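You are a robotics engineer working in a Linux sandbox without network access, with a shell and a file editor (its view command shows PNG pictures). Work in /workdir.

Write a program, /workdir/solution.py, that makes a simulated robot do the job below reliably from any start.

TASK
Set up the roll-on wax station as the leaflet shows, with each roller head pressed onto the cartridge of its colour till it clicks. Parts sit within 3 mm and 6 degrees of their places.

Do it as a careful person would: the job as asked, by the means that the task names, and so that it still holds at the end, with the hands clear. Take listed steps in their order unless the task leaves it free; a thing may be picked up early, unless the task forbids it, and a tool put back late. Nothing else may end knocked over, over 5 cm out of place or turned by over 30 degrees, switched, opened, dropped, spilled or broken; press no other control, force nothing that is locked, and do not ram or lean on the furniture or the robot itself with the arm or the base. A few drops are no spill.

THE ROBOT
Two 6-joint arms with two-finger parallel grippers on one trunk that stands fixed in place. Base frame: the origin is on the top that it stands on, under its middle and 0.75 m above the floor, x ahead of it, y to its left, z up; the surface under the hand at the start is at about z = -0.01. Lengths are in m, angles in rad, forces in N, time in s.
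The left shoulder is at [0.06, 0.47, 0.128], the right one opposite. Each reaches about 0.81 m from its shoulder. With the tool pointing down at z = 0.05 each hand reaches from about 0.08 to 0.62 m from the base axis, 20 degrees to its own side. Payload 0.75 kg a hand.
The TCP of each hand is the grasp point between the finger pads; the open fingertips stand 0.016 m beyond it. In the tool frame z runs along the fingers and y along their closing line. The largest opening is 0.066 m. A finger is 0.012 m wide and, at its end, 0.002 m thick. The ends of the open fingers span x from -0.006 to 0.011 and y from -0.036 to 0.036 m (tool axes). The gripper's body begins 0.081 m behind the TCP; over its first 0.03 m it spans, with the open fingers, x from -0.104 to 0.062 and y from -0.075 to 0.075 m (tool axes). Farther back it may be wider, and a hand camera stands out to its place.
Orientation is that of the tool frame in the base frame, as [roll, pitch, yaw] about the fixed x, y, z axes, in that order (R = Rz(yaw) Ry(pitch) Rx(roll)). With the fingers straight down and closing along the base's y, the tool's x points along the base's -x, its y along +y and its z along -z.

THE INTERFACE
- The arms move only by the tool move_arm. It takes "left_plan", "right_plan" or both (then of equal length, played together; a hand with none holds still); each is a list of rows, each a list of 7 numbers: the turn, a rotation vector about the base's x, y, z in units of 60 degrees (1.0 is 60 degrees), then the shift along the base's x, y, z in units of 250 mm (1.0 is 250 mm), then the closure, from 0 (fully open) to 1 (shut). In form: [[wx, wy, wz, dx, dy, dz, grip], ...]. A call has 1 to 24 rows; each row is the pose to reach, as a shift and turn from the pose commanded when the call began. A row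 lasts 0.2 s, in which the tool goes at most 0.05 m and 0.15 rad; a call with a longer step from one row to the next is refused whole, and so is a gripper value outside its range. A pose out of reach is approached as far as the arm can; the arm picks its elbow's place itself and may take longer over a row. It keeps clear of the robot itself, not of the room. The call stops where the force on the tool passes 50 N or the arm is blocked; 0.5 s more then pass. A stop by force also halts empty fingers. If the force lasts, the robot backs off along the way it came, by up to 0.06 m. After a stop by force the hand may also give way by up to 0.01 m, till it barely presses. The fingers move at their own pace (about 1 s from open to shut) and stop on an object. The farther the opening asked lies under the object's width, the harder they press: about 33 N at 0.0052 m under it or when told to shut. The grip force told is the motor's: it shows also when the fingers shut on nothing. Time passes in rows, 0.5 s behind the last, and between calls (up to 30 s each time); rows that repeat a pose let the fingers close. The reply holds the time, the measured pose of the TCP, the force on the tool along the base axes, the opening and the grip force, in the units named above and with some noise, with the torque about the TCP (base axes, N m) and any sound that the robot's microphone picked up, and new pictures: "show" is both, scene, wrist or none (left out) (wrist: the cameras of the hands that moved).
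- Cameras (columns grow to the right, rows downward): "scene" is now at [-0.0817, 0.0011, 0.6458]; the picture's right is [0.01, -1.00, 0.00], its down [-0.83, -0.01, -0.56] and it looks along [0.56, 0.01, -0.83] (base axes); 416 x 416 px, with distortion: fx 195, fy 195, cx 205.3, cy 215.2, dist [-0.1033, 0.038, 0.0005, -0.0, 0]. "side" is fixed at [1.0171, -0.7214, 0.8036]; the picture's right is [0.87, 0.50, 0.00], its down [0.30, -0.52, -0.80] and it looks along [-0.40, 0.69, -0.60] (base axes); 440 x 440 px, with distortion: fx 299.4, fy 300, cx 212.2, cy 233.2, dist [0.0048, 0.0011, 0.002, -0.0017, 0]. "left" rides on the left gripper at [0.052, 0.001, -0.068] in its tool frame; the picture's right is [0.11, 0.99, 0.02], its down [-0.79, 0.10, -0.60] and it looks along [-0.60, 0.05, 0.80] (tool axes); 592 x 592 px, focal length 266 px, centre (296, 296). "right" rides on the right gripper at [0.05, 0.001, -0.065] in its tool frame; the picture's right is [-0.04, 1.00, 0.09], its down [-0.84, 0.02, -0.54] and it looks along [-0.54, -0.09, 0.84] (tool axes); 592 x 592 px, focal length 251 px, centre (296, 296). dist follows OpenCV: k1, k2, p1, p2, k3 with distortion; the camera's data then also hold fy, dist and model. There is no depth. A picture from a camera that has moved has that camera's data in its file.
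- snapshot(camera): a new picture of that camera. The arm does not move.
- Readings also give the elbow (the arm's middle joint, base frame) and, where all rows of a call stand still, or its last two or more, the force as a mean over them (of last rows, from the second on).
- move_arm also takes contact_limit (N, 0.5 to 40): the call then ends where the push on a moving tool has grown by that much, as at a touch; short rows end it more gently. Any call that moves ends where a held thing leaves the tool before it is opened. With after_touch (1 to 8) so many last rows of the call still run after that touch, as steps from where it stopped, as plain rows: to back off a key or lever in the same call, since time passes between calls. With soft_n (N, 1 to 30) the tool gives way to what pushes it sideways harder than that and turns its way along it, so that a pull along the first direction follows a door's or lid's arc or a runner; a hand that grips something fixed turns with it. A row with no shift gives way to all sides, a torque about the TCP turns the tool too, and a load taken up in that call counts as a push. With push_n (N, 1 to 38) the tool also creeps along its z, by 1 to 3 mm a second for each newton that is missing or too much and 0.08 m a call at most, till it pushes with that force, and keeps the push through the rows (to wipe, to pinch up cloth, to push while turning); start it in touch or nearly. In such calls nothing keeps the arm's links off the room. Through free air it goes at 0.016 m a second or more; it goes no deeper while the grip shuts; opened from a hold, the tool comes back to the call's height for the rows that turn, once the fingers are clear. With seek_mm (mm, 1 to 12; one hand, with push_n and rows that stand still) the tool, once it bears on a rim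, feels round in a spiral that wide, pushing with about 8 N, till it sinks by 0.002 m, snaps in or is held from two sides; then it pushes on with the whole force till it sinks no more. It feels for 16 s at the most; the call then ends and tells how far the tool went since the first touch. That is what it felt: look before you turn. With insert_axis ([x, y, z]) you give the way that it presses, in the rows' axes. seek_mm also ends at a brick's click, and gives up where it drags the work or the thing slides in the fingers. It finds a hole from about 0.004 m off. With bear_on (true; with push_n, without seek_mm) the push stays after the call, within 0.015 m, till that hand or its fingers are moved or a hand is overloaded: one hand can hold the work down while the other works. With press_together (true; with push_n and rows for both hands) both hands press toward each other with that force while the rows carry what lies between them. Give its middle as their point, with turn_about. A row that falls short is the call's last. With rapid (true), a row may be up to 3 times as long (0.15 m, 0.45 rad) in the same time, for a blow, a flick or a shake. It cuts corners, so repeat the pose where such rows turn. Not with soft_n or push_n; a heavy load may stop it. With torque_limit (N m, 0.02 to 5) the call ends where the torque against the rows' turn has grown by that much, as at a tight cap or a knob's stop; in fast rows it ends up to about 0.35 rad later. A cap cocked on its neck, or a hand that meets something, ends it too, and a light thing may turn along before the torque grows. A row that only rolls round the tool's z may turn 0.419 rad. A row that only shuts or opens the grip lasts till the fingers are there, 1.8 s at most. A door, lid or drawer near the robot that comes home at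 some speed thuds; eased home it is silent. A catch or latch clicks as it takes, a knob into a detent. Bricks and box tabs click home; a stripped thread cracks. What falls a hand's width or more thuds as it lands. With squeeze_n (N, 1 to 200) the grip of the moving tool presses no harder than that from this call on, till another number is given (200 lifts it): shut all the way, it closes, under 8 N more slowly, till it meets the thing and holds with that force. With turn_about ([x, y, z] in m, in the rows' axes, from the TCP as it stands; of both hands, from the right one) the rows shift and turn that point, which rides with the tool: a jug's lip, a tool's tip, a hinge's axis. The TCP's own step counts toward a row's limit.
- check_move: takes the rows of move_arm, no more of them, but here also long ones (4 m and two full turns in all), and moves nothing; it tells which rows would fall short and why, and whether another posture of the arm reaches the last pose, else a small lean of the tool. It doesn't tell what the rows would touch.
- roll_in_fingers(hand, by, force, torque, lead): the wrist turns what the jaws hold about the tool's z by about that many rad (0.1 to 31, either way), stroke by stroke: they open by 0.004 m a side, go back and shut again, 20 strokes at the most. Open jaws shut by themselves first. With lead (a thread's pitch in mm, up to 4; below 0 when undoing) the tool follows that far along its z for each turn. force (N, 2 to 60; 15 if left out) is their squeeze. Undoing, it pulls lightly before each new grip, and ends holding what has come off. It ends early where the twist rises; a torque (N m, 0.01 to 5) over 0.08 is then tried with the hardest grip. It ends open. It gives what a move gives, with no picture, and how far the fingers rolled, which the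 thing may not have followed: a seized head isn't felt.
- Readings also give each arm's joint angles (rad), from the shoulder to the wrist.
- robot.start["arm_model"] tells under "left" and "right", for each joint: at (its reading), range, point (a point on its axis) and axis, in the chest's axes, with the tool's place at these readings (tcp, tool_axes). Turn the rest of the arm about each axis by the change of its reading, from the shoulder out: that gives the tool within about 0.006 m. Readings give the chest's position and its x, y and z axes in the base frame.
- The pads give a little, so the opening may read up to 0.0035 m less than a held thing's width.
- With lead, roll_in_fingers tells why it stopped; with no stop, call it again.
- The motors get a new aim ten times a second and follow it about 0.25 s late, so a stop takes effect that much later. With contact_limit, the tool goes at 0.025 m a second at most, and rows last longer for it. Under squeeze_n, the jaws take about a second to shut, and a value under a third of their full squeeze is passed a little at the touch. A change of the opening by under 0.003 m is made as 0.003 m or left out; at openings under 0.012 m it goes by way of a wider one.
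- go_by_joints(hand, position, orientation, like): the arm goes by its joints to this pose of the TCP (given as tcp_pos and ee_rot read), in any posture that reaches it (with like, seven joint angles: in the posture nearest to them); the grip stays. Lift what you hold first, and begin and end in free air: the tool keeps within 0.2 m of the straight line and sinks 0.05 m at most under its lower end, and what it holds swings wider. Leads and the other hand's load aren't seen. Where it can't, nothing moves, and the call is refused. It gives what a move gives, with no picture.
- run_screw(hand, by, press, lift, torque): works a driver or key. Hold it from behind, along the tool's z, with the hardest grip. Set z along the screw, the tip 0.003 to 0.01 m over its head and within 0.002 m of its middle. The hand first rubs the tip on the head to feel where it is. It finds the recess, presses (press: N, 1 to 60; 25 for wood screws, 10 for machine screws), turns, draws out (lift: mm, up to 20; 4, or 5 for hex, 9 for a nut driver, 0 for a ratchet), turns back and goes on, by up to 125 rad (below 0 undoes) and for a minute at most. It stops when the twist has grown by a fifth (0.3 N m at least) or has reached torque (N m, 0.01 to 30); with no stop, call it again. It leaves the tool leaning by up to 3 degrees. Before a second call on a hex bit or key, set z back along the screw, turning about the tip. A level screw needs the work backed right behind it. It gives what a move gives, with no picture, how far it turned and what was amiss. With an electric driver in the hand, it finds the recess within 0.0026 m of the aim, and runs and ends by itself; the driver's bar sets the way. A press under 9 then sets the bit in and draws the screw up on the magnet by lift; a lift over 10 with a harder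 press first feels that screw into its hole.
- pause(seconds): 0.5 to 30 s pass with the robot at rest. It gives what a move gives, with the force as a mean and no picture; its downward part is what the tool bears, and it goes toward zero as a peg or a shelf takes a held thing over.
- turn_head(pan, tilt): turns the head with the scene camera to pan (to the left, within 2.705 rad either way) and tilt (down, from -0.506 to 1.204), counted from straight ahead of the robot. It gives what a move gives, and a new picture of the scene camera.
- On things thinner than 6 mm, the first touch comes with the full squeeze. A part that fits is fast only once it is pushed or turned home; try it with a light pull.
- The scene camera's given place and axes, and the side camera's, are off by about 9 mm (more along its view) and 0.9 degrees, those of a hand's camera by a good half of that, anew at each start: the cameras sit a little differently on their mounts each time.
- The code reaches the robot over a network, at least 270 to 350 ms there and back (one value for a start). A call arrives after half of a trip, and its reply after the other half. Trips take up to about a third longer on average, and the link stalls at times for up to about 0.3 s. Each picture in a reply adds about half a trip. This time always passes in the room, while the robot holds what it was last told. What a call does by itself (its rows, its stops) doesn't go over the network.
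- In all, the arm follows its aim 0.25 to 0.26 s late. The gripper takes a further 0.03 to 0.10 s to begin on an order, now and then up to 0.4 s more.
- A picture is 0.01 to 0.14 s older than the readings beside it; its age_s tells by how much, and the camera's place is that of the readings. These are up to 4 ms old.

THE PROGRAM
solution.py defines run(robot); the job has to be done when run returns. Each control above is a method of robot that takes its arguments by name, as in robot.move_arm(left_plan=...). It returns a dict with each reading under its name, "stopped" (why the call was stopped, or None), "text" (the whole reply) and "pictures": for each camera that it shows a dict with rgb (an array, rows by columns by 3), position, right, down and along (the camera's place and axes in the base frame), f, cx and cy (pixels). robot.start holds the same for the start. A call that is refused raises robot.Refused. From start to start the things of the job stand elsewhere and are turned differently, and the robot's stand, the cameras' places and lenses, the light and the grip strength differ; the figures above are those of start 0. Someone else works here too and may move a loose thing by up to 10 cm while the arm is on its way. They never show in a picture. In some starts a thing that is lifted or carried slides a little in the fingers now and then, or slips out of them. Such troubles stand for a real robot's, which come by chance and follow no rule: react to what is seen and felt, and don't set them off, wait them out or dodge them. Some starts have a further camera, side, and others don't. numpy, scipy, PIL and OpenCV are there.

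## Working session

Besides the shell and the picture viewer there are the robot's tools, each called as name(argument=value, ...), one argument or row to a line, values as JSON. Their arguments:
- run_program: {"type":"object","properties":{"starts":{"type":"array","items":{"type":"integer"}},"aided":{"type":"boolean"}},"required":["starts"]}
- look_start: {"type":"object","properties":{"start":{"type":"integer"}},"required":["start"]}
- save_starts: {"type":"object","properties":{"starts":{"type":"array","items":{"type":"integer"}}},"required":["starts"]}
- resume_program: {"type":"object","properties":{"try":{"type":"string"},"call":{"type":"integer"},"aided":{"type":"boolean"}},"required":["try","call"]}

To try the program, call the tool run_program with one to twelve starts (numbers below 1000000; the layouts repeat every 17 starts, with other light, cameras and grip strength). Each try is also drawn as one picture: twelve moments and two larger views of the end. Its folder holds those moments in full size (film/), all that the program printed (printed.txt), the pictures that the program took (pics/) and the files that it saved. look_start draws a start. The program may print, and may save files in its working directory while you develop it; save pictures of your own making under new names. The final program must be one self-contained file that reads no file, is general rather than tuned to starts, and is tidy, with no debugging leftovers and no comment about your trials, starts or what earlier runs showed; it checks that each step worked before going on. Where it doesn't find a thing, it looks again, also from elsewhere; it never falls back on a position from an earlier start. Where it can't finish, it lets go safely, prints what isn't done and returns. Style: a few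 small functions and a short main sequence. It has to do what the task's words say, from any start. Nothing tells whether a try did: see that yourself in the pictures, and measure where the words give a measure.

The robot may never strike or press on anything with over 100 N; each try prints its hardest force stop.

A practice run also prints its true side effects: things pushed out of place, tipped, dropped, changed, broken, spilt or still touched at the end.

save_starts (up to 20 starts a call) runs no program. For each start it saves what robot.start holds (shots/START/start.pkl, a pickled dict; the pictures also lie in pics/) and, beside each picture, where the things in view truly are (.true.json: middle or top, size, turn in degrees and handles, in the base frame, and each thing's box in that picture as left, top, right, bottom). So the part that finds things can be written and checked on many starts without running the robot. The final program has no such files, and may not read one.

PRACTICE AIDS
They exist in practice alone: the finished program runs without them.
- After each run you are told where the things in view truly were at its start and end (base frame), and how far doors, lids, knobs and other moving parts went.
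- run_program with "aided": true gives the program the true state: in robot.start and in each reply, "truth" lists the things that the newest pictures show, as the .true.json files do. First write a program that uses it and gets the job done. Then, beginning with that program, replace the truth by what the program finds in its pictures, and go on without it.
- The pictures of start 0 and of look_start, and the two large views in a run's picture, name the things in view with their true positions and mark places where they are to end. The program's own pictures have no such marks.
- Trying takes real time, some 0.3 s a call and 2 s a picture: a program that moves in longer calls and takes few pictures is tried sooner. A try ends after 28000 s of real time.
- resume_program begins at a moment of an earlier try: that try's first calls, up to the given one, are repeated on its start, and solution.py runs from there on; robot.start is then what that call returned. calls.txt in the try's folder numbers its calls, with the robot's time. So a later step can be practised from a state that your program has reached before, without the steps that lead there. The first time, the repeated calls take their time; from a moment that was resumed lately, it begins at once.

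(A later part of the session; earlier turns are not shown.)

```bash
cd /workdir; cat src/d_vision.py src/e_survey.py src/f_scene.py
```

```text
# ---------------------------------------------------------------- pictures and edge fitting

GREY_BLUE_GREEN = np.float32([[0.17, 0.17, 0.17], [-1.5, 0.3, 1.2], [-0.5, 0.5, 0]])
HUES = {"purple": (122, 153, 30), "yellow": (14, 32, 140), "pink": (157, 179, 60), "green": (45, 80, 85)}


def fingers(opening):
    """The two fingers in the tool frame, each as two blocks that narrow toward their outer ridge."""
    sections = {16: (2.5, 7.5, 5, 0, 3), -40: (0, 26, 10, 5, 23), -78: (0, 28, 12, 11, 31)}

    def corner(side, x, outer, z):
        middle, inner_width, outer_width, inner_y, outer_y = sections[z]
        return [middle + x * (outer_width if outer else inner_width),
                side * (opening / 2 / MM + (outer_y if outer else inner_y)), z]

    return [MM * np.array([corner(side, x, y == side, ends[int(z > 0)]) for x, y, z in SIGNS])
            for side in (-1, 1) for ends in ((-40, 16), (-78, -40))]


class View:
    """A new picture from an arm's hand camera, with a mask of what the fingers leave free."""

    def __init__(self, arm):
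        picture = arm.robot.snapshot(camera=arm.side)["pictures"][arm.side]
        self.arm, self.q, self.rgb, self.f = arm, arm.angles(), np.asarray(picture["rgb"], np.uint8), picture["f"]
        self.centre = np.array([picture["cx"], picture["cy"]]) - 0.5
        axes = Rotation.from_matrix(np.transpose([picture[k] for k in ("right", "down", "along")]))
        self.as_read = shift(picture["position"]) @ turn(axes.as_rotvec())
        self.locate()
        arm.mounts.append(difference(np.eye(4), inv(arm.reading()) @ self.as_read))
        self.tool = arm.correction(self.q) @ self.as_read @ inv(moved(np.eye(4), np.median(arm.mounts, 0)))
        on_tool = inv(self.tool) @ self.pose
        small = cv2.resize(self.rgb, None, fx=0.25, fy=0.25)
        grid = np.indices(small.shape[:2])[::-1].reshape(2, -1).T * 4 + 1.5
        mask = hidden(apply(on_tool, self.rays(grid)), on_tool[None, :3, 3],
                      map(faces, fingers(arm.read("grip_width")))).reshape(small.shape[:2]).astype(np.uint8)
        mask = cv2.dilate(mask, np.ones((25, 25))) & (small.max(2) < 70) | cv2.erode(mask, np.ones((13, 13)))
        self.free = np.pad(cv2.dilate(mask, np.ones((3, 3)))[1:-1, 1:-1] == 0, 1)

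    def locate(self):
        self.pose = self.arm.correction(self.q) @ self.as_read @ moved(np.eye(4), self.arm.errors[6:12])
        self.eye = self.pose[:3, 3]
        return self.pose

    def rays(self, pixels):
        return np.c_[(pixels - self.centre) / self.f, np.ones(len(pixels))]

    def pixels(self, points):
        c = (points - self.eye) @ self.pose[:3, :3]
        return (c[..., :2] / np.maximum(c[..., 2:], 1e-4) * self.f + self.centre).astype(np.float32)

    def shows(self, points):
        cell = np.clip(self.pixels(points) / 4, 0, len(self.free) - 1).astype(int)
        return self.free[cell[..., 1], cell[..., 0]]

    def tinted(self, colour):
        """The saturation of the pixels that have one of the kit's colours, 0 elsewhere."""
        low, high, saturation = HUES[colour]
        hsv = cv2.cvtColor(self.rgb, cv2.COLOR_RGB2HSV)
        return cv2.inRange(hsv, (low, saturation, 35), (high, 255, 255)) & hsv[..., 1]

    def edges(self, colour):
        """For pixels at a sharp edge (with a colour: one that borders on it), the normal of the plane
        through the camera and that edge, shortened the farther the pixel is from the edge."""
        image, (height, width) = self.rgb @ GREY_BLUE_GREEN.T, self.rgb.shape[:2]
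        image[..., 1:] = cv2.GaussianBlur(image[..., 1:], (0, 0), 1)
        sharp = 8 * (cv2.GaussianBlur(image, (0, 0), 1) - 0.6 * cv2.GaussianBlur(image, (0, 0), 2))
        dx, dy = (cv2.Sobel(sharp, cv2.CV_32F, *order) for order in ((1, 0), (0, 1)))
        grain = np.median(np.hypot(dx, dy)[::4, ::4].max(2)[self.free])
        lines = cv2.Canny(dx.astype(np.int16), dy.astype(np.int16), 1.7 * grain, 2.7 * grain, L2gradient=True)
        if colour:
            lines[cv2.dilate(self.tinted(colour), np.ones((7, 7))) == 0] = 0
        near = np.maximum(1 - (np.minimum(cv2.distanceTransform(~lines, cv2.DIST_L2, 3), 9) / 3.6) ** 2, 0)
        angle = np.arctan2(*(cv2.GaussianBlur(t.sum(2), (0, 0), 1.5) for t in (2 * dx * dy, dx * dx - dy * dy))) / 2
        rays = self.rays(np.indices((height, width))[::-1].reshape(2, -1).T).reshape(height, width, 3)
        normals = unit(np.cross(rays, np.dstack([-np.sin(angle), np.cos(angle), 0 * angle]))) @ self.pose[:3, :3].T
        return np.float32(normals * near[..., None])

    def sample(self, points, image=None):
        """The picture's values at a two-dimensional array of points."""
        return cv2.remap(self.rgb if image is None else image, self.pixels(points), None,
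                         cv2.INTER_LINEAR, borderMode=cv2.BORDER_REPLICATE)


def outline(shape, T, views, solids):
    """The edge points that the views would show of a shape at pose T: view, place, normal, direction."""
    eyes = np.array([view.eye for view in views])
    ray = unit(shape.points - apply(inv(T), eyes)[:, None])
    a, b = -dot(ray, shape.face_a), -dot(ray, shape.face_b)
    across, outward = np.cross(shape.along, ray), unit(shape.face_a + shape.face_b)
    seen = (np.maximum(a, b) > 0.08) & (norm(across, axis=-1) > 0.2) & ((a * b < 0) | (shape.radius[:, 0] < 1.3 * MM))
    across = unit(across) * np.where(dot(across, outward) < 0, -1, 1)[..., None]
    points = apply(T, shape.points + shape.radius * np.where((a * b < 0)[..., None], across, outward))
    seen &= np.array([view.shows(p) for view, p in zip(views, points)])
    seen[seen] = ~hidden(points[seen], eyes[np.nonzero(seen)[0]], [s @ inv(T) for s in shape.solids] + list(solids))
    view, point = np.nonzero(seen)
    return view, points[seen], across[seen] @ T[:3, :3].T, shape.along[point] @ T[:3, :3].T


def measure(shape, T, views, solids, reach):
    """Seek an edge within reach of each outline point: view, place, normal, offset, pixel size, clearness."""
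    which, points, across, along = outline(shape, T, views, solids)
    pixel = norm(points - np.array([view.eye for view in views])[which], axis=1) / 280
    step, t = np.maximum(reach / 8, pixel / 2), np.arange(-9, 10)
    grid = (points[:, None, None] + (across * step[:, None])[:, None, None] * t[:, None]
            + (along * pixel[:, None])[:, None, None] * np.arange(-2, 3)[:, None, None])
    strips = np.zeros(grid.shape, np.float32)
    for i in np.unique(which):
        strips[which == i] = views[i].sample(grid[which == i].reshape(-1, 95, 3)).reshape(-1, 5, 19, 3)
    slopes = strips[:, :, 2:] - strips[:, :, :-2]
    g, rows = norm(slopes.mean(1), axis=-1), np.arange(len(points))
    peaks = (g[:, 1:-1] >= g[:, 2:]) & (g[:, 1:-1] >= g[:, :-2])
    j = (peaks * g[:, 1:-1] ** 0.6 * np.exp(-t[2:-2] ** 2 / 32)).argmax(1) + 1
    before, peak, after = g[rows, j - 1], g[rows, j], g[rows, j + 1]
    offset = (j - 8 + np.clip((after - before) / (2 * (2 * peak - before - after) + 1e-6), -0.5, 0.5)) * step
    peak = np.maximum(peak - norm(slopes[rows, :, j].std(1), axis=-1), 0)
    return which, points, across, offset, pixel, peak ** 2 / (peak ** 2 + 36)


def fit(shape, start, views, solids=(), reaches=(6, 4, 3, 2, 1, 1), doubt=(10, 10, 10, 15, 15, 15), about=None):
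    """Pull a shape onto the edges in the views. doubt tells in mm and degrees how far it may have
    shifted and turned along the axes of the pose `about`. Returns the new pose and, view by view,
    how many outline points found their edge and how many there are."""
    about = start if about is None else about
    T, x, prior = start, np.zeros(6), (np.repeat([MM, DEG], 3) * doubt) ** -2
    for reach in np.array(reaches) * MM:
        which, points, across, offset, pixel, clear = measure(shape, T, views, solids, reach)
        across = across @ about[:3, :3]
        J = np.c_[across, np.cross(apply(inv(about), points) - x[:3], across)]
        weight = 0.3 * clear / (np.maximum(pixel / 2 + 0.1 * MM, reach / 3) ** 2 + offset ** 2)
        x += np.linalg.solve(J.T @ (J * weight[:, None]) + np.diag(prior), J.T @ (weight * offset) - prior * x)
        T = about @ moved(np.eye(4), x) @ inv(about) @ start
    found = np.bincount(which, clear * np.exp(-(offset / (pixel + 0.3 * MM)) ** 2 / 2), len(views))
    return T, found, np.bincount(which, minlength=len(views))


# ---------------------------------------------------------------- survey and calibration

# Tool poses of the left hand (the right one mirrors them): x, y, z in cm, lean about x and y, roll.
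PARK = (30, 50, 28, 0, 0, 0)
SURVEY = [(21, 50, 21, -30, -20, -45), (23, 52, 20, -5, 15, -70), (39, 40, 21, -20, 30, -40),
          (50, 48, 21, -35, -5, -95), (49, 52, 21, -10, -30, -100), (40, 34, 26, 15, -10, -130),
          (40, 18, 26, -10, -35, -165), (39, 17, 20, -35, -10, -140), (21, 9, 24, -25, -25, -120),
          (30, 26, 20, 20, -30, -55), (23, 8, 23, -20, 30, -30), (21, 9, 20, 20, -25, 45),
          (20, 28, 20, 30, 5, 0), (24, 29, 25, -35, 10, 5)]
LIKELY_ERRORS = np.r_[np.array([1.5, 0.5, 0.5, 3, 2, 2]) * DEG, [5 * MM] * 3, [0.3 * DEG] * 3,
                      [2 * MM] * 3, [0.23 * DEG] * 3]


def station(arm, numbers):
    x, y, z, about_x, about_y, roll = np.multiply(numbers, 1 if arm.side == "left" else [1, -1, 1, -1, 1, -1])
    lean = turn([about_x * DEG, about_y * DEG, 0])
    return arm.joints(shift([x / 100, y / 100, z / 100]) @ lean @ turn(Z * roll * DEG) @ turn(Y * np.pi))


def match_features(views):
    """Features seen in two views, as rows: the two view numbers, the two rays, the feature's size."""
    sift, features, rows = cv2.SIFT_create(1200, contrastThreshold=0.015, enable_precise_upscale=True), [], []
    for view in views:
        keys, codes = sift.detectAndCompute(cv2.cvtColor(view.rgb, cv2.COLOR_RGB2GRAY), None)
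        features.append((view.rays(np.array([k.pt for k in keys])), np.sqrt(codes / codes.sum(1, keepdims=True)),
                         np.array([k.size for k in keys])))
    for i, j in itertools.combinations(range(len(views)), 2):
        (rays, codes, size), (other_rays, other_codes, other_size) = features[i], features[j]
        unlike = 1 - codes @ other_codes.T
        partner, (best, second) = unlike.argmin(1), np.partition(unlike, 1)[:, :2].T
        pairs = np.c_[np.tile([i, j], (len(rays), 1)), rays, other_rays[partner], np.hypot(size, other_size[partner])]
        pairs = pairs[(best < 0.6 * second) & (unlike.min(0)[partner] == best)
                      & (norm(rays - other_rays[partner], axis=1) > 0.012)]
        if len(pairs) >= 15:
            _, agree = cv2.findEssentialMat(pairs[:, 2:4], pairs[:, 5:7], np.eye(3), cv2.USAC_FAST, 0.999, 0.0046)
            if agree is not None and agree.sum() >= 12:
                rows.append(pairs[agree.ravel() > 0])
    if len(rows) < len(views):
        raise Trouble("the pictures have too little in common to calibrate the arms")
    return np.vstack(rows)


def sight_lines(views, matches):
    """For both views of each match: the camera's pose and the direction of its ray."""
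    poses = np.array([view.locate() for view in views])[matches[:, :2].T.astype(int)]
    return poses, dot(poses[..., :3, :3], np.array([matches[:, None, 2:5], matches[:, None, 5:8]]))


def calibrate(arms, views, matches):
    """Find the errors of both arms with which the two rays of every match meet."""
    def misses(x):
        for arm, errors in zip(arms, x.reshape(2, -1)):
            arm.errors = errors * LIKELY_ERRORS
        poses, rays = sight_lines(views, matches)
        normals = np.cross(poses[1, :, :3, 3] - poses[0, :, :3, 3], rays[::-1])
        slope = norm(np.cross(normals, poses[..., :3, 2]), axis=(0, 2))
        return 260 * dot(rays[0], normals[0]) / slope / (0.2 + 0.02 * matches[:, 8])

    x, steps = np.zeros(36), np.eye(36)
    for tolerance in (60, 30, 15, 8, 4, 2, 1.5, 1.5, 1.5, 1.5):
        miss = misses(x)
        J = np.array([(misses(x + 0.001 * step) - miss) / 0.001 for step in steps])
        weighted = J * 0.5 / (tolerance ** 2 + miss ** 2)
        x -= np.linalg.solve(weighted @ J.T + steps, weighted @ miss + x)
    if np.median(abs(misses(x))) > 3:
        raise Trouble("the calibration of the arms does not fit the pictures")


def survey(arms):
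    """Photograph the table from many sides, one hand after the other."""
    views = []
    for arm in arms:
        arm.jump(station(arm, PARK))
    for arm in arms:
        for numbers in SURVEY:
            arm.swing(station(arm, numbers))
            views.append(View(arm))
        arm.swing(station(arm, PARK))
    return views


# ---------------------------------------------------------------- finding the things

HEAD_OF = {"yellow": "wide head", "pink": "medium head", "green": "narrow head"}
BOARD, VOXEL = 7.5 * MM, 3.75 * MM
AREA = np.array([[0.02, -0.66], [0.76, 0.66]])
DIRECTIONS = np.float32([(turn(Z * yaw * DEG) @ turn(Y * tilt * DEG))[:3, 2] for tilt, yaws in (
    (0, [0]), (90, range(0, 180, 15)), (45, range(0, 360, 45))) for yaw in yaws])
ROBOT = [block((130, 110), -20, 700, at=(-15, 0))] + [
    block((foot, foot), z0, z1, (top, top), (60, y))
    for y in (-470, 470) for foot, z0, z1, top in ((204, -20, 12, 204), (195, 12, 50, 130), (130, 50, 150, 110))]


class Part:
    def __init__(self, model, scale, colour=None):
        self.kind, self.colour, self.scale = model.split()[-1], colour, scale
        self.name = f"{colour} {self.kind}" if colour else self.kind
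        self.shape = Shape(*MODELS[model], scale)
        self.enough = 0.45 if model == "cover" else 0.58          # share of its outline that proves it there
        self.pose = self.last_seen = self.holder = self.place = None
        self.fitted, self.setbacks = False, []                    # setbacks: the moves that failed

    def at(self, x, y, z):
        """The pose of a point of the part's drawing."""
        return self.pose @ shift(np.array([x, y, z]) * MM * self.scale - self.shape.middle)

    def home(self):
        place = self.place if self.holder.kind == "dock" else (0, 0)
        return self.holder.at(*place, SEATS[self.kind][0]) @ shift(self.shape.middle)

    def depth(self):
        return SEATS[self.kind][1] * MM * self.scale

    def seated(self):
        """Whether the part has entered its seat, however far."""
        x, y, z = (self.pose - self.home())[:3, 3]
        return np.hypot(x, y) < 0.01 and z < self.depth() - 4 * MM and self.pose[2, 2] > 0.97

    def rests_on(self, other):
        return self.fitted and (self.holder is other or self.holder.rests_on(other))

    def lose(self, pose):
        self.pose, self.last_seen, self.fitted = None, pose, False

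    def solids(self):
        return [] if self.pose is None else [faces(apply(self.pose, c)) for c in self.shape.blocks]


def edge_volume(views, colour, grid):
    """For each voxel and each of the DIRECTIONS: in what share of the views an edge runs there."""
    points = np.float32(grid.reshape(len(grid), -1, 3))
    votes, count = np.zeros((grid.size // 3, len(DIRECTIONS)), np.float32), 2.0
    for view in views:
        free = cv2.resize(np.float32(view.free), view.rgb.shape[1::-1])[..., None]
        planes = cv2.remap(np.dstack([view.edges(colour) * free, free]), view.pixels(points), None, cv2.INTER_NEAREST)
        planes = planes.reshape(-1, 4)
        lit = np.flatnonzero(planes[:, 0])
        normals, count = planes[lit, :3], count + planes[:, 3:]
        votes[lit] += np.maximum(norm(normals, axis=1, keepdims=True) - 3 * abs(normals @ DIRECTIONS.T), 0)
    volume = np.uint8(255 * votes / count).reshape(*grid.shape[:3], -1)
    return volume - np.minimum(volume, uniform_filter(volume, (7, 7, 7, 1)))


def lattice(area, heights):
    return np.stack(np.meshgrid(*(np.arange(*ends, VOXEL) for ends in area.T), heights, indexing="ij"), -1)


def find_dock(views):
    """The purple dock, and with it the scale of the kit."""
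    plane = lattice(AREA, [0.03])[:, :, 0]
    seen = np.array([view.shows(plane) for view in views])
    purple = (seen * [view.sample(plane, view.tinted("purple")) for view in views]).sum(0) / (seen.sum(0) + 2)
    patches = np.uint8(purple > 0.5 * cv2.blur(purple, (25, 25)).max())
    outlines = cv2.findContours(patches, cv2.RETR_EXTERNAL, cv2.CHAIN_APPROX_SIMPLE)[0]
    if not outlines:
        raise Trouble("the dock is not in sight")
    a, b, c, _ = cv2.boxPoints(cv2.minAreaRect(max(outlines, key=cv2.contourArea)))[:, ::-1] * VOXEL + AREA[0]
    length = max(a - b, c - b, key=norm)
    pose, scale = frame([*(a + c) / 2, 0.02], Z, [*length * -np.sign(length[1]), 0]), 0.96
    for step, reaches in ((0.03, (12, 12, 8, 4, 2)), (0.012, (3, 2)), (0.005, (2, 1)), (0.002, (1, 1))):
        trials = [(s, *fit(Shape(*MODELS["dock"], s), pose, views, (), reaches)) for s in scale + step * np.arange(-2, 3)]
        scale, pose, found, count = max(trials, key=lambda t: t[2].sum() / t[3].sum())
    if found.sum() < 0.4 * count.sum():
        raise Trouble("the purple thing in sight does not look like the dock")
    dock = Part("dock", scale)
    dock.pose = pose
    return dock


def bay_colours(dock, views):
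    """The colour that belongs in each bay, from the dots in front of the bays."""
    dots = np.array([[dock.at(x + dx, -44, 40)[:3, 3] for dx in (-2, 0, 2)] for x, _ in BAYS])
    votes = {colour: sum((view.shows(dots) & (view.sample(dots, view.tinted(colour)) > 0)).sum(1) for view in views)
             for colour in HEAD_OF}
    LOG("dots", votes)  #DEV
    return max(itertools.permutations(HEAD_OF), key=lambda order: sum(votes[c][i] for i, c in enumerate(order)))


def find_leaflet(views, matches, table):
    """A wedge round the leaflet, from the printed features that rise above the table behind the dock."""
    poses, rays = sight_lines(views, matches)
    eyes, rays = poses[..., :3, 3], unit(rays)
    normal, span = np.cross(*rays), eyes[1] - eyes[0]
    points = eyes[0] + rays[0] * (dot(np.cross(span, rays[1]), normal) / (dot(normal, normal) + 1e-12))[:, None]
    points = apply(inv(table), points[(norm(normal, axis=1) > 0.1) & (abs(dot(span, unit(normal))) < 2 * MM)])
    points = points[(abs(points - [0, 0.25, 0.18]) < [0.5, 0.13, 0.16]).all(1)]
    if len(points) < 20:
        raise Trouble("the leaflet is not in sight")
    a, b, c = np.random.default_rng(0).choice(points, (3, 200))
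    normals = unit(np.cross(b - a, c - a))
    near = (abs(points @ normals.T - dot(a, normals)) < 3 * MM) & (abs(normals[:, 1]) > 0.5)
    on = points[near[:, near.sum(0).argmax()]]
    skew, lean, foot = np.linalg.lstsq(np.c_[on[:, 0], on[:, 2], np.ones(len(on))], on[:, 1])[0]
    left, right = np.percentile(on[:, 0], [0.5, 99.5])
    height, middle = on[:, 2].max() + 0.02, (left + right) / 2
    width = max(right - left, 0.84 - (right - left)) / MM
    stand = table @ frame([middle, foot + skew * middle + lean * height, 0], Z, [1, skew, 0])
    return apply(stand, block((width, 2 * abs(lean) * height / MM + 10), 0, height / MM, (width, 10)))


def resting_turns(kind):
    """The ways a part can stand or lie on a flat top, then those in which it can lean on something."""
    leans = [(0, 0), (90, 0), (0, 90), (109 if kind == "head" else 180, 0)]
    level = [turn(Z * yaw * DEG) @ turn(X * a * DEG) @ turn(Y * b * DEG)
             for a, b in leans + [(11, 0), (0, 10)] for yaw in range(0, 360 if a % 180 or b else 180, 9)]
    tipped = [turn(Z * yaw * DEG) @ turn(X * tilt * DEG) @ turn(Z * spin * DEG) for tilt in range(12, 130, 12)
              for spin in range(0, 180, 30 if tilt < 30 else 15) for yaw in range(0, 360, 12)]
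    return level, tipped


def guesses(shape, turns, volume, origin, per_place):
    """Poses, turned in one of these ways, at which a shape matches a volume of edge evidence; best first."""
    seeds = np.argwhere(cv2.dilate(volume[:, :, 4:].max((2, 3)), np.ones((13, 13))) > 35)
    seeds = np.vstack([np.c_[seeds, np.full(len(seeds), level)] for level in (0, 2)])
    padded = np.ascontiguousarray(np.pad(volume.T, [(0, 0)] + [(18, 18)] * 3))
    strides, found, given = np.array(padded.strides[::-1]), [], []
    surface, starts = shape.points + shape.radius * unit(shape.face_a + shape.face_b), (seeds + 18) @ strides[:3]
    for R in turns if len(seeds) else ():
        rest = shift(-Z * apply(R, shape.corners)[:, 2].min()) @ R
        cells = np.c_[np.round(apply(rest, surface) / VOXEL), abs(apply(R, shape.along) @ DIRECTIONS.T).argmax(1)]
        in_sight = np.maximum(shape.face_a @ R[2, :3], shape.face_b @ R[2, :3]) > -0.3
        cells, best = cells[in_sight].astype(int) @ strides, np.arange(len(seeds))
        for some, keep in ((cells[::1 + len(cells) // 25], 400), (cells, 20)):
            scores = padded.take(starts[best] + some[:, None]).sum(0) / len(some) ** 0.5
            top = np.argpartition(-scores, min(keep, len(best) - 1))[:keep]
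            best, scores = best[top], scores[top]
        found += [(score, shift(origin + seed * VOXEL) @ rest) for score, seed in zip(scores, seeds[best])]
    for _, T in sorted(found, key=lambda pair: -pair[0]):
        near = [P for P in given if norm(T[:3, 3] - P[:3, 3]) < 0.025]
        if len(near) < per_place and not any(norm(T[:3, 3] - P[:3, 3]) < 0.01 and T[:3, 2] @ P[:3, 2] > 0.93
                                     and abs(T[:3, 0] @ P[:3, 0]) > 0.93 for P in near):
            given.append(T)
            yield T


def open_end_down(shape, pose, views, solids):
    """A cover's pose with its foot at the open end, which looks less milky than the sides next to it."""
    options = np.array([turn(Y * quarter * np.pi / 2) for quarter in range(4)])
    borders = 1.0 * (shape.face_a @ options[:, :3, 2].T < -0.9) - (shape.face_b @ options[:, :3, 2].T < -0.9)
    pairs, steps, count = apply(pose, shape.points - np.array([shape.face_b, shape.face_a]) * 6 * MM), 0, 10
    for view in views:
        ray = unit(shape.points - apply(inv(pose), view.eye))
        a, b = dot(ray, shape.face_a), dot(ray, shape.face_b)
        seen = ((a * b > 0) & (np.minimum(abs(a), abs(b)) > 0.3) & view.shows(pairs).all(0)
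                & ~hidden(pairs[0], view.eye[None], solids) & (norm(view.eye - pose[:3, 3]) < 0.45))
        milky = view.sample(pairs, cv2.blur(view.rgb, (3, 3))) @ [-0.9, 0.05, 1.05]
        steps, count = steps + np.clip(milky[0] - milky[1], -10, 10) * seen @ borders, count + seen @ abs(borders)
    return pose @ options[np.argmin(steps / count - 2 * (pose @ options)[:, 2, 2])]


class Scene:
    """What is known of the things on the table."""

    def __init__(self, arms, views, matches):
        self.arms, self.dock, self.stale = arms, find_dock(views), False
        scale = self.dock.scale
        board = self.dock.at(0, 0, 0)
        self.table = board @ shift(-Z * BOARD)
        self.tops = [apply(self.table, block((3000, 3000), -200, 0)), apply(board, block((840, 300), -50, 0) * scale)]
        self.racks = [apply(board, block(size, 0, 14, at=at) * scale)
                      for size, at in (((262, 44), (273, 70)), ((96, 40), (-349, -60)))]
        self.leaflet = find_leaflet(views, matches, self.table)
        self.parts = ([Part(model, scale, colour) for colour, head in HEAD_OF.items() for model in ("cartridge", head)]
                      + [Part(model, scale) for model in ["warmer"] * 3 + ["carton"] + ["cover"] * 3])

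    def standing(self, but=None):
        return [part for part in [self.dock] + self.parts if part.pose is not None and part is not but]

    def blocks(self, but=None):
        return ROBOT + self.racks + [self.leaflet] + [apply(p.pose, c) for p in self.standing(but) for c in p.shape.blocks]

    def obstacles(self, but):
        return np.float32([faces(c) for c in self.tops + self.blocks(but)] + [faces(self.leaflet) - [0, 0, 0, 0.008]])

    def opaque(self, but):
        held = [apply(arm.load(), c) for arm in self.arms if arm.held not in (None, but) for c in arm.held.shape.blocks]
        return ([faces(c) for c in self.racks + [self.leaflet] + held]
                + [solid for part in self.standing(but) if part.kind != "cover" for solid in part.solids()])

    def fit(self, part, pose, views, **options):
        """Fit a part in the nearest views that show it: its pose, and what share of its outline is there."""
        solids, middle = self.opaque(part), pose[:3, 3]
        near = sorted(views, key=lambda v: norm(v.eye - middle) / (0.05 + v.shows(apply(pose, part.shape.corners)).mean()))
        pose, found, count = fit(part.shape, pose, near[:10], solids, **options)
        sunken = clearance(apply(pose, part.shape.corners), [faces(top) for top in self.tops]).min() < -4 * MM
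        return pose, 0 if sunken else found.sum() / (count.sum() + 20)

    def search(self, views, area=AREA):
        """Look for the parts whose places are not known, anywhere in an area and turned in any way."""
        grid = lattice(area, self.table[2, 3] + VOXEL * np.arange(33))
        for colour, group in itertools.groupby([p for p in self.parts if p.pose is None], lambda p: p.colour):
            volume = edge_volume(views, colour, grid)
            lit = volume.max(3) > 10
            for _, alike in itertools.groupby(group, lambda p: p.kind):
                volume[lit] *= np.hstack([clearance(some, [faces(c) for c in self.blocks()], 5 * MM) > 4 * MM
                                          for some in np.array_split(grid[lit], 20)])[:, None]
                self.volume = volume  #DEV
                self.assign(list(alike), views, volume, grid[0, 0, 0])

    def assign(self, parts, views, volume, origin):
        """Give parts that are all alike the best of the guessed poses that the pictures bear out."""
        first = parts[0]
        for turns in resting_turns(first.kind):
            poses, fits = guesses(first.shape, turns, volume, origin, 40 if first.colour else 4), []
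            for count in (30, 30, 60):
                fits += [self.identify(first, T, views) for T in itertools.islice(poses, count)]
                for pose, share in sorted(fits, key=lambda pair: -pair[1]):
                    if share > first.enough and clearance(pose[:3, 3], [faces(c) for c in self.blocks()]) > 8 * MM:
                        parts[0].share, parts[0].tries = share, len(fits)  #DEV
                        parts[0].pose, parts = pose, parts[1:]
                        if not parts:
                            return

    def identify(self, part, guess, views):
        pose, share = self.fit(part, guess, views)
        if part.kind == "cover" and share > 0.3:
            pose = open_end_down(part.shape, pose, views, self.opaque(part))
        if part.kind == "carton" and pose[2, 2] < 0:
            pose = pose @ turn(X * np.pi)
        return self.fit(part, pose, views) if share > 0.3 else (pose, share)
```

```bash
cd /workdir; cat src/g_plan.py; cat dev/lib.py dev/devsol.py dev/build.py dev/rep.py dev/pushes.py dev/ed.py dev/mont.py
```

```text
# ---------------------------------------------------------------- planning

HAND = [block((58, 150), -115, -81, at=(-4, 0)), block((50, 44), -140, -82, at=(-83, 0)),
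        block((26, 20), -95, -64, at=(51, 0)), block((70, 56), -200, -115)]
LIMBS = {1: fill(block((110, 90), 150, 335, at=(35, 0)), 0.05), 2: fill(block((60, 80), -25, 325), 0.04)}
CAMERA = np.array([0.051, 0, -0.067])
PINCH, TIPS = np.array([2, 0, 10]) * MM, np.array([[-5, 0, 16], [10, 0, 16]]) * MM
SLACK, BACK_OFF, LIFT = 0.016, 0.06, 0.05
# How far down the fingertips may reach on each part, as heights in mm.
GRIP_HEIGHTS = {"carton": [74, 40], "warmer": [82, 40], "cartridge": [87.5, 42], "head": [3], "cover": [34, 15]}
DETOUR = 2          # cost of putting a part down on its way
Grip = namedtuple("Grip", "tool width cost")        # tool: the tool's pose in the part's frame
Move = namedtuple("Move", "arm grip target cost")
random = np.random.default_rng(0)


@functools.cache
def hand_points(opening):
    gaps = [0.007, 0.015] * 2 + [0.018] * len(HAND)
    return np.vstack([fill(c, gap) for c, gap in zip(fingers(min(opening, FULLY_OPEN)) + HAND, gaps)])


def room(arm, q, on_tool, solids):
    """The clearance of an arm, and of points that ride on its tool, at each row of joint angles."""
    frames = arm.base() @ chain(q)
    return np.min([clearance(points @ frames[i, :, :3, :3].swapaxes(1, 2) + frames[i, :, None, :3, 3], solids).min(1)
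                   for i, points in [*LIMBS.items(), (5, on_tool)]], 0)


@functools.cache
def grips(part):
    """All the ways to hold a part: by its broad faces or its narrow ones, with the hand at any angle."""
    found, solids, heights = [], [faces(c) for c in part.shape.blocks], GRIP_HEIGHTS[part.kind]
    for height, shy, axis, angle in itertools.product(heights, (0, 3.5), (Y, -Y, X, -X), np.arange(0, 360, 6) * DEG):
        along, width = turn(axis * angle)[:3, 2], abs(axis) @ part.shape.size
        tool = frame(-along * shy * MM, along, np.cross(axis, along)) @ shift(-PINCH)
        tool[2, 3] += height * MM * part.scale - part.shape.middle[2] - apply(tool, TIPS)[:, 2].min()
        if (width < FULLY_OPEN + 0.5 * MM and (not shy or axis[0] and part.colour)
                and clearance(apply(tool, hand_points(width + SLACK)), solids).min() > -0.5 * MM):
            found.append(Grip(tool, width, 2 * abs(axis[0]) + heights.index(height) + 0.3 * shy))
    return found


def grip_costs(arm, part, pose, solids, lift=LIFT):
    """For each grip, how awkward it is for the arm to take or leave the part at a pose; inf if it cannot."""
    tools = pose @ np.array([grip.tool for grip in grips(part)])
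    stops = [tools @ shift(-Z * BACK_OFF * s) for s in (0, 0.4, 1)] + [shift(Z * lift * s) @ tools for s in (0.4, 1)]
    q, costs = arm.joints(np.stack(stops, 1)), np.full(len(tools), np.inf)
    for i in np.flatnonzero(in_range(q).all(1) & (tools[:, 2, 2] < -0.4) & (np.ptp(q, axis=1).max(1) < 1.5)):
        gap = room(arm, q[i], hand_points(grips(part)[i].width + SLACK), solids).min()
        if gap > 1 * MM:
            strain = 0.05 / (0.05 + np.minimum(q[i] - LOWEST, HIGHEST - q[i]).min()) + 0.2 / (q[i, :, 2].min() - 0.35)
            lever = norm(apply(tools[i], PINCH)[:2] - pose[:2, 3])
            costs[i] = grips(part)[i].cost + 4 * (1 + tools[i, 2, 2]) + 6 * MM / (gap + MM) + strain + lever / 0.04
    return costs


def fitting_costs(arm, part, home, solids):
    """Like grip_costs, for the part's place: held by its broad faces, with the camera looking down its side."""
    apt = [grip.width == part.shape.size[1] and abs(apply(grip.tool, CAMERA)[0]) > part.shape.size[0] / 2 + 0.012
           and grip.tool[2, 2] < -0.6 for grip in grips(part)]
    return grip_costs(arm, part, home, solids, part.depth() + 0.03) + np.where(apt, 0, np.inf)


def cheapest(part, takes, leaves):
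    """The best move, from the costs of taking {arm: costs} and of leaving [(arm, target, costs)]."""
    moves = [Move(arm, grips(part)[np.argmin(takes[arm] + costs)], target, np.min(takes[arm] + costs))
             for arm, target, costs in leaves]
    return min(moves, key=lambda move: move.cost)


def leans(part):
    """How a part may be tipped when it is let go: upright, nearly so if it rocks back, or on a side."""
    return np.array([0 * X, 19 * X, 109 * X] if part.kind == "head" else [0 * X, 90 * X, 90 * Y]) * DEG


def rocked(part, pose):
    """Where a part comes to stand that is let go on an edge of its foot."""
    if not 0.9 < pose[2, 2] < 0.99:
        return pose
    edge = apply(pose, -np.sign(pose[2, :3]) * [0, 1, 1] * part.shape.size / 2)
    return shift(edge) @ turn(unit(np.cross(pose[:3, 2], Z)) * np.arccos(pose[2, 2])) @ shift(-edge) @ pose


def free_spots(scene, part, lean):
    """Poses with this lean in which the part could be put down well clear of everything."""
    others, body = np.float32([faces(c) for c in scene.blocks(part)]), fill(part.shape.blocks[0], 0.015)
    draws = np.random.default_rng(len(part.setbacks)).uniform([-0.38, -0.24, 0, 0], [0.38, 0.13, 2, 2], (8000, 4))
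    for *spot, yaw, way_round in draws:
        rest = turn(Z * np.pi * yaw) @ turn(lean) @ turn(Z * np.pi * int(way_round))
        corners = apply(rest, part.shape.corners)
        beyond = (abs(corners[:, :2] + spot) - np.array([0.42, 0.15]) * part.scale).max(1)
        if beyond.max() < -0.01 or beyond.min() > 0.01:
            pose = scene.table @ shift([*spot, BOARD * (beyond[0] < 0) - corners[:, 2].min()]) @ rest
            roomy = all(norm(pose[:2, 3] - shoulder[:2]) > ELBOW_ROOM for shoulder in SHOULDERS.values())
            if roomy and pose[0, 3] > 0.13 and clearance(apply(pose, body), others).min() > 0.02:
                yield pose


def taking_costs(arm, part, solids):
    """Like grip_costs, where the part is now; grips like those that have failed cost more."""
    costs, tools = grip_costs(arm, part, part.pose, solids), np.array([grip.tool for grip in grips(part)])
    for i in np.flatnonzero(costs < np.inf):
        if arm.cramped([part.pose @ tools[i] @ shift(-Z * back) for back in (BACK_OFF, 0)]):
            costs[i] = np.inf
    return costs + sum(3 * np.exp(-10 * norm(tools - move.grip.tool, axis=(1, 2)) ** 2)
                       for move in part.setbacks if move.arm is arm)


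def takes_and_fits(scene, part):
    """The costs of taking a part where it is, and of fitting it in its place either way round."""
    solids, homes = scene.obstacles(part), [part.home(), part.home() @ turn(Z * np.pi)]
    return ({arm: taking_costs(arm, part, solids) for arm in scene.arms},
            [(arm, home, fitting_costs(arm, part, home, solids)) for arm in scene.arms for home in homes])


def direct_move(scene, part):
    return cheapest(part, *takes_and_fits(scene, part))


def plan_move(scene, part):
    """The next move for a part: straight to its place if that is handy, else to a better spot on the table."""
    solids, (takes, fits) = scene.obstacles(part), takes_and_fits(scene, part)
    best = direct = cheapest(part, takes, fits)
    least = min(costs.min() for _, _, costs in fits) + min(costs.min() for costs in takes.values())
    if direct.cost > least + DETOUR + 1 and not part.seated():
        ways, leaves = leans(part)[:1 if part.pose[2, 2] > 0.9 else None], fits
        spots = [(T, *({arm: grip_costs(arm, part, pose, solids) for arm in scene.arms} for pose in (T, rocked(part, T))))
                 for lean in ways for T in itertools.islice(free_spots(scene, part, lean), 40 if lean[1] else 120)]
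        for _ in ways:
            onward = [DETOUR + (T is not rocked(part, T)) + cheapest(part, again, leaves).cost for T, _, again in spots]
            leaves = fits + [(arm, T, there[arm] + cost) for (T, there, _), cost in zip(spots, onward) for arm in there]
        best = cheapest(part, takes, leaves)
    if best.cost == np.inf:
        raise Trouble("neither hand can get at it")
    return best, best.cost == direct.cost


def riding(arm):
    """Points of the hand and of what it holds, in the tool frame."""
    if not arm.held:
        return hand_points(arm.opening)
    return np.vstack([hand_points(arm.width)] + [apply(arm.in_hand, fill(c, 0.012)) for c in arm.held.shape.blocks])


def plan_retreat(scene, arm):
    """A pose in free air: straight up with a part in the hand and straight back without, as far as the arm can."""
    tool, options = arm.tool(), []
    for way in (Z if arm.held else -tool[:3, 2], unit(Z + (SHOULDERS[arm.side] - tool[:3, 3]) * [1, 1, 0])):
        tools = np.array([shift(way * length) @ tool for length in np.arange(0, 0.13, 0.01)])
        q = arm.joints(tools)
        gaps = room(arm, q[:1 + np.cumprod(in_range(q[1:], 0.1)).sum()], riding(arm), scene.obstacles(None))
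        options.append((min(gaps.max(), 0.01), tools[np.minimum(gaps, 0.03).argmax()]))
    return max(options, key=lambda pair: pair[0])[1]


def plan_put_down(scene, arm):
    """A free spot for the part in the hand, upright if the grip allows."""
    solids = scene.obstacles(None)
    for lean in [*leans(arm.held), Y * np.pi / 2, X * np.pi]:
        for spot in itertools.islice(free_spots(scene, arm.held, lean), random.integers(100), None):
            q = arm.joints(np.array([spot, shift(Z * LIFT) @ spot]) @ inv(arm.in_hand))
            if in_range(q).all() and room(arm, q, hand_points(arm.width + SLACK), solids).min() > 0:
                return spot
    raise Trouble("there is no spot to put it down")


def plan_way(scene, arm, goal):
    """A curve in joint space from where the arm is to the goal that keeps clear of everything."""
    on_tool, solids, start, s = riding(arm), scene.obstacles(None), arm.goal, np.linspace(0, 1, 50)
    if not (in_range(goal, 0.1) and room(arm, goal[None], on_tool, solids)[0] > 0):
        raise Trouble(f"the {arm.side} arm cannot get there")
    for attempt in range(800):
        size, ramp = min(attempt / 60, 1), s * (0.06 if attempt < 400 else 0.02)
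        knots = np.linspace(start, goal, 4)
        knots[1:3] += size * (random.normal(0, 0.25, (2, 6)) - np.outer(random.random(2), [0, 0.8, 0.3, 0, -0.6, 0]))
        knots[1:3] += min(attempt, 1) * np.outer(random.random(2) * [-1, 1], goal - start) / 3
        way = BPoly(knots[:, None], [0, 1])
        q = way(s)
        if in_range(q[3:], 0.11).all():
            gaps = room(arm, q, on_tool, solids)
            if (gaps > np.minimum(0.025, np.minimum(gaps[0] + ramp, gaps[-1] + ramp[::-1])) - 2 * MM).all():
                return way
    raise Trouble(f"there is no clear way for the {arm.side} arm")


def plan_look(scene, arm, point, earlier, distance):
    """Joint angles for a close look at a point, from another side than the earlier views."""
    turns = Rotation.from_rotvec(random.normal(0, 0.45, (600, 3)) * [1, 1, 0]) * Rotation.from_rotvec(np.outer(random.uniform(-np.pi, np.pi, 600), Z))
    tools = np.tile(shift(point), (600, 1, 1))
    tools[:, :3, :3] = turns.as_matrix() * [-1, 1, -1]
    tools[:, :3, 3] -= dot(tools[:, :3, :3], random.uniform([0, 0, distance], [0.03, 0, distance + 0.06], (600, 1, 3)))
    q, eyes = arm.joints(tools), tools[:, :3, :3] @ CAMERA + tools[:, :3, 3]
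    alike = sum(np.exp(6 * (unit(eyes - point) @ unit(view.eye - point) - 1)) for view in earlier)
    costs = 4 * alike + 0.5 * abs(q - arm.goal).max(1) + 8 * norm(eyes - point, axis=1) + 3 * hidden(eyes, point + 0.04 * unit(eyes - point), scene.opaque(None))
    solids = scene.obstacles(None)
    apt = in_range(q) & (tools[:, 2, 3] > 0.135) & (norm(tools[:, :2, 3] - SHOULDERS[arm.side][:2], axis=1) > 0.18)
    for i in np.argsort(costs):
        if apt[i] and room(arm, q[i:i + 1], hand_points(arm.opening), solids)[0] > 0.03:
            return q[i]
    raise Trouble(f"the {arm.side} hand cannot get a look at it")
import glob as _g, sys, pickle, time, copy
sys.path.insert(0,'/workdir/dev')
for _f in sorted(_g.glob('/workdir/src/*.py')): exec(compile(open(_f).read(),_f,'exec'))
np.set_printoptions(precision=2,suppress=True,linewidth=200)
U=np.array([MM]*3+[DEG]*3)
Arm.__getstate__=lambda s:{k:({a:b for a,b in v.items() if a!='pictures'} if k=='reply' else v) for k,v in s.__dict__.items() if k!='robot'}
def dump(o,f): pickle.dump(o,open(f,'wb'))
def load(f): return pickle.load(open(f,'rb'))
import os
MOCK=[];LIMIT=[5,2000];PICS=[];CLOCK=[None]
def LOG(*a,pic=None):
    t=max(x.reply['time'] for x in CLOCK[0]) if CLOCK[0] else 0
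    if str(a[0]).startswith('TROUBLE'): LIMIT[0]-=1
    if LIMIT[0]<0 or t>LIMIT[1]: LIMIT[:]=99,1e9;raise RuntimeError(f'dev limit {a}')
    if pic and not MOCK: PICS.append(0);a+=(f'#{len(PICS)-1}',);os.makedirs('ov',exist_ok=True);cv2.imwrite(f'ov/{len(PICS)-1}.jpg',overlay(*pic))
    with np.printoptions(precision=2,suppress=True,linewidth=300,formatter={'float_kind':lambda x:f'{x:.2f}'.rstrip('0').rstrip('.') if abs(x)<1 else f'{x:.1f}'}):
        print(f'{t:.0f}',*a,file=open('log.txt','a'))
def cached(robot):
    s=int(os.getcwd().split('start')[1].split('_')[0]);sc=load(sorted(_g.glob(f'/workdir/runs/*_start{s}/scene.pkl'))[0]);CLOCK[0]=sc.arms;fix(sc)
    for a in sc.arms: e=a.errors;a.__init__(robot,a.side);a.errors=e;a.jump(station(a,PARK))
    return s,sc
def overlay(view,part,pose,k=2):
    im=cv2.resize(view.rgb[...,::-1],None,fx=k,fy=k,interpolation=cv2.INTER_CUBIC)
    for a in (view.pixels(outline(part.shape,pose,[view],[])[1])+.5)*k-.5: cv2.circle(im,tuple((a*16).astype(int)),20,(0,0,255),-1,cv2.LINE_AA,4)
    return im
def FOOT(arm,T): f=shift(-arm.held.shape.middle);return difference(np.eye(4),inv(T@f)@arm.load()@f)/U
def HEARD(arm):
    x=[l for l in arm.reply['text'].split('\n') if l and not l.startswith(('time','left_','right_','chest','head pan')) and 'joints allow' not in l]
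    if x: LOG('HEARD',*x)
def STIFF(arm):
    if arm.held.kind!='head' or MOCK: return ()
    q=arm.angles();F=chain(q);tau=torques(F,F[5,:3,3],arm.read('wrist_force'))+F[range(6),:3,AXES]@arm.read('moment')
    d=solve_joints(inv(shift(SHOULDERS[arm.side]))@arm.aim)-q-lag(q,np.zeros(6));return ('|',-tau[1:5],(d*STIFFNESS)[1:5])
def KEEP(n,scene,views):
    if not MOCK: scene.volume=None;dump((scene,views),f'{n}_{max(a.reply["time"] for a in scene.arms):.0f}.pkl')
def fix(sc):
    sc.stale=False
    for p in sc.parts+[sc.dock]: p.last_seen=p.holder=p.place=None;p.setbacks=[];p.fitted=False
MOUNTS=[]
def STATE(scene,steps):
    if not MOCK: scene.volume=None;os.makedirs('st',exist_ok=True);dump((scene,steps),f'st/{max(a.reply["time"] for a in scene.arms):.1f}.pkl')
import sys,traceback; sys.path.insert(0,'/workdir/dev')
import lib
def run(robot):
    try: lib.run(robot)
    except Exception: lib.LIMIT[:]=99,1e9;lib.LOG('CRASH',traceback.format_exc(-3));print('dev abort')
import glob
s=''.join(l for f in sorted(glob.glob('/workdir/src/*.py')) for l in open(f) if not l.rstrip().endswith('#DEV'))
compile(s,'s','exec');open('/workdir/solution.py','w').write(s);print(len(s.split('\n')),'lines, longest',max(map(len,s.split('\n'))))
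import sys,glob,re
for d in sorted(glob.glob(f'/workdir/runs/{sys.argv[1]}*/log.txt')):
    o=[];taps=0;L=open(d).read().split('\n')
    for k,l in enumerate(L):
        w=l.split()
        if len(w)<2: continue
        if w[1]=='found': o.append(l.split('found')[1].replace(', ',' '))
        elif w[1]=='=====': n=re.split(' (left|right) ',l.split('===== ')[1]);o.append(f"| {n[0].split()[-1][:4]}{n[1][0].upper()}"+('*' if 'relay' in l else ''));taps=0;f=''
        elif w[1]=='TAP': taps+=1
        elif w[1]=='push': f=w[2]
        elif w[1]=='IN': o.append(f't{taps}f{f}z{l.split("[")[1].split()[2]}')
        elif w[1] in('TROUBLE','STOP','SEARCH','REVIEW') or w[1]=='HEARD' and 'snap' not in l: o.append('\n    '+l[:150]+'\n   ')
        elif w[1]=='CRASH': o.append('\n'+'\n'.join(x[:140] for x in L[k:] if x.strip() and '^^' not in x and ('dev limit' not in L[-3] or x==L[-3])))
    print(d.split('/')[-2],' '.join(o).replace('\n    \n','\n'))
import sys,glob,re
run,kind=sys.argv[1:3]
for d in sorted(glob.glob(f'/workdir/runs/{run}*/log.txt')):
    on=False
    for l in open(d):
        w=l.replace('[',' ').replace(']',' ').split()
        if len(w)<2: continue
        if w[1]=='=====':
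            on=kind in l and 'direct' in l
            if on: print('\n'+d.split('start')[1].split('/')[0],'L' if ' left ' in l else 'R',f'tilt{float(w[-1]):.0f}',end=': ')
        elif on and w[1]=='TAP': print(f'T{float(w[8]):.1f}',end=' ')
        elif on and w[1]=='push': print(f'{float(w[5]):.0f}/{float(w[11]):.0f}',end=' ')
print()
def sub(f,*pairs):
    p=[x for x in __import__('glob').glob(f'/workdir/src/{f}*.py')][0];s=open(p).read()
    for a,b in zip(pairs[::2],pairs[1::2]):
        if isinstance(a,tuple):
            i=s.index(a[0]);j=s.index(a[1],i+1) if a[1] else len(s);s=s[:i]+b+s[j:]
        else:
            assert s.count(a)==1,(s.count(a),a);s=s.replace(a,b)
    open(p,'w').write(s)
import sys,cv2,numpy as np
# mont.py out run ids [size] [crop x0,y0,x1,y1]
out,run,ids=sys.argv[1:4];S=int(sys.argv[4]) if len(sys.argv)>4 else 500
c=[int(v) for v in sys.argv[5].split(',')] if len(sys.argv)>5 else None
ims=[]
for i in ids.split(','):
    im=cv2.imread(f'/workdir/runs/{run}/ov/{i}.jpg')
    if c: im=im[c[1]:c[3],c[0]:c[2]]
    im=cv2.resize(im,(S,S*im.shape[0]//im.shape[1]),interpolation=cv2.INTER_AREA);cv2.putText(im,i,(4,18),0,.6,(0,0,255),2);ims.append(im)
n=min(len(ims),3 if len(ims)!=4 else 2)
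while len(ims)%n: ims.append(0*ims[0])
cv2.imwrite(out,np.vstack([np.hstack(ims[i:i+n]) for i in range(0,len(ims),n)]))
```

```bash
cd /workdir; ls runs | tail -12; grep -n -B14 -A3 "TROUBLE" runs/018_start20/log.txt | cut -c1-200 | head -60; echo ======; grep -n -B10 -A2 "TROUBLE" runs/018_start24/log.txt | cut -c1-200 | head -120
```

```text
015_start10
016_start0
016_start1
017_start0
018_start10
018_start13
018_start14
018_start15
018_start16
018_start20
018_start21
018_start24
207-752   fit warmer [-0.19 -0.48 0.04 0.02 -0.01 0.31] 0.95 0.95 [36 23] #89
208-752   fit pink cartridge [-0.32 -0.07 0.05 -0 -0.01 0.02] 0.62 0.62 [2 5] #90
209-752   fit pink head [-0.56 -0.46 -0.56 0 0.09 0.58] 0.79 0.79 [113  90] #91
210-752 IN PLACE pink head [-0.59 -0.46 -0.56 0 0.09 0.58] 0.79
211-752 ===== green head right direct cost 2.8 width 0.024 tilt [5.6 5.9]
212-772   fit green head [-0.18 0.01 -0.16 0.02 -0 -0.01] 0.77 0.77 [77] #92
213-772   fit green head [0.04 0.05 -0.06 0.03 -0.01 0.01] 0.77 0.77 [111  77] #93
214-777 at grip [-0.5 0.38 -0.89 -0.02 0.23 -0.16]
215-778 gripped 0.023 0.0238 33.3 [-1.7 -0.03 -0.89 0.1 0.27 0.02]
216-781   fit green head [-0.22 -0.19 -0.04 -0 0.1 -0.05] 0.81 0.81 [67] #94
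217-784   fit green head [-0.05 -0.04 -0.06 0.01 0.34 -0.03] 0.83 0.83 [71] #95
218-784   fit dock [-0.32 0.34 0.09 -0.02 -0 0.04] 0.86 0.86 [37] #96
219-784   fit warmer [0.06 0.19 -0.02 -0.01 0 -0.02] 0.81 0.81 [7] #97
220-784   fit green cartridge [0 0 -0 0 -0 -0] 0.40 0.40 [1] #98
221:784 TROUBLE green head the green cartridge is not where it was seen
222-808   fit green head [-0.23 0.04 0.16 -0.02 0.12 -0.01] 0.82 0.82 [69] #99
223-811   fit green head [-0.15 0.02 0.16 -0.03 -0.04 0.01] 0.79 0.79 [71] #100
224-814 put down [-0.31 1.8 0.3 0.05 0.01 -0.1] [-1.4 -1.1 11.5]
======
187-702 ===== pink head right direct cost 2.6 width 0.024 tilt [6.0 6.0]
188-714   fit pink head [0.05 -0.03 -0.11 0.01 -0 0.11] 0.84 0.84 [111] #74
189-714   fit pink head [-0.09 -0.02 0.08 0.03 -0.02 -0] 0.82 0.82 [134 111] #75
190-718 at grip [0.82 -0.14 -0.54 0.3 -0.12 -0.3]
191-720 gripped 0.0229 0.0236 21.4 [-0.66 -0.75 -2.0 0.07 0.36 -0.13]
192-722   fit pink head [0.04 0.14 0.26 -0.07 0.21 0.04] 0.79 0.79 [74] #76
193-726   fit pink head [-0.11 0.01 0.06 -0.13 0.32 0.01] 0.75 0.75 [70] #77
194-726   fit dock [0.06 0.25 0.08 0.02 -0 -0.07] 0.86 0.86 [31] #78
195-726   fit warmer [0.05 0.07 0 -0 0 0] 0.81 0.81 [7] #79
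196-726   fit pink cartridge [0.05 -0 -0 -0 0 -0.02] 0.41 0.41 [2] #80
197:726 TROUBLE pink head the pink cartridge is not where it was seen
198-740   fit pink head [-0.16 0.05 1.8 -0.12 1.7 -0.02] 0.77 0.78 [84] #81
199-743   fit pink head [0.02 0.02 0.12 -0.1 -0.31 0.04] 0.82 0.82 [80] #82
--
203-872   fit pink cartridge [-0.2 0.56 -0.47 -0.01 -0.01 -0.01] 0.71 0.71 [ 7  8  0  4  4  9  0  7 16  0 14  7  0 11 12 14  0 13 14 13 10 15 15  0 15 22  0  1] #84
204-872   fit pink head [0.43 0.05 0.78 -0.02 -0.01 0.33] 0.78 0.78 [  0 100   3   0   0  56   0   0 102   0   0   0   0 100 106 112 113 107  88 133   0   0   0 111   0 110  12  66] #85
205-872   fit green cartridge [-0.26 0.32 0.33 -0 -0.01 0.12] 0.76 0.76 [ 0 12  0  4 12 13  0  9 13  0 11  0  0 11 15 15  0 10 16 16 20 15 11  6  0  9  0  5] #86
206-872   fit green head [-0.02 -0.03 -0.05 0 -0.02 0.09] 0.76 0.76 [  0  93   0   0   0   0   0   0  98   0   0   0   0  97 107 133 133 112   0 125   0   0   0 101   0  52 113   0] #87
207-872   fit carton [0.64 0.15 -0.03 -0.04 0.11 -0.07] 0.84 0.84 [17 29 27 28 50  0  0 33 15  0 29 32  0  0 11 44 21 61 61  0 21 50 38 15 42 15  0  2] #88
208-872   fit cover [0.08 0.15 -0.1 0.02 0 -0.26] 0.73 0.73 [72  0 65 58  0 72 72  0 72  0 52  0  0 72 59  0 72  1 72 72 72 72 20  0 58  0  0 58] #89
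209-872   fit cover [-0.09 0.19 -0.02 0.02 0.03 0.26] 0.67 0.67 [65 72 72 72  0 36  0  0  0 28  0 44 68 19  0 34  0  0 29 69  0 13 56  0  6  0  0 72] #90
210-872   fit cover [-0.09 0.14 0.06 0.04 0.01 -0.14] 0.56 0.56 [71 72 53 57 18 72 30 64  0 30  0 72  2 72  0 30  0  0 15  0  0 41 72  0 72  0  0 56] #91
211-872 ===== pink head right direct cost 2.7 width 0.024 tilt [5.8 6.0]
212-888   fit pink head [-0.03 -0.07 0.01 0 0 -0.02] 0.03 0.03 [111] #92
213:888 TROUBLE pink head it is no longer where it was seen
214-954 SEARCH NEAR pink head [0.3 -0.27 0.02] (array([0.26, -0.33, 0.02]), array([-0.01, -0.01, 1]), 78)
215-954 ===== pink head right direct cost 2.9 width 0.024 tilt [17.7 18.0]
--
277-1142 push 31 [1.2 -0.25 2.4 0.19 -0.22 -0.09] [0.9 -1.2 30.6] [0.22 1.8]
278-1143 push 35 [2.7 -1.4 -9.2 -0.98 -1.6 -0.22] [0.4 -0.4 26.6] [0.3 2.0]
279-1145 push 32 [2.6 -1.1 -12.9 -0.77 -1.5 -0.22] [-0.3 -1.4 32.0] [0.83 3.0]
280-1147 push 34 [1.9 -1.2 -16.2 -0.6 -1.2 -0.21] [-1.2 -2.5 31.2] [1.2 4.0]
281-1148 push 38 [1.8 -1.2 -21.5 -0.75 -1.6 -0.19] [-0.4 -2.4 33.0] [1.6 4.5]
282-1150 push 38 [1.6 -0.96 -21.6 -0.7 -1.6 -0.19] [-2.2 -2.9 42.9] [1.9 5.0]
283-1152   fit green head [0.62 -0.11 8.1 -0 8.3 -0.02] 0.32 0.58 [43] #127
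284-1172   fit dock [0.23 0.04 0.35 -0.07 0.05 0.23] 0.83 0.83 [58 23] #128
285-1172   fit warmer [-0.24 0.16 0.13 0.02 0.01 -0.45] 0.90 0.90 [18 48] #129
286-1172   fit green cartridge [2.5 2.6 0.01 -0 0 3.2] 0.31 0.41 [17 13] #130
287:1172 TROUBLE green head the green cartridge is not where it was seen
288-1178 SEARCH TABLE
289-1306   fit yellow head [0.03 0.12 -0.17 0.03 0.01 -0.23] 0.73 0.73 [  0 104   0  77 105  22 116 108 106  56  74  95   0  19  91  89   0  92  93 113  28  19 105  98 106  53   0  76] #131
```

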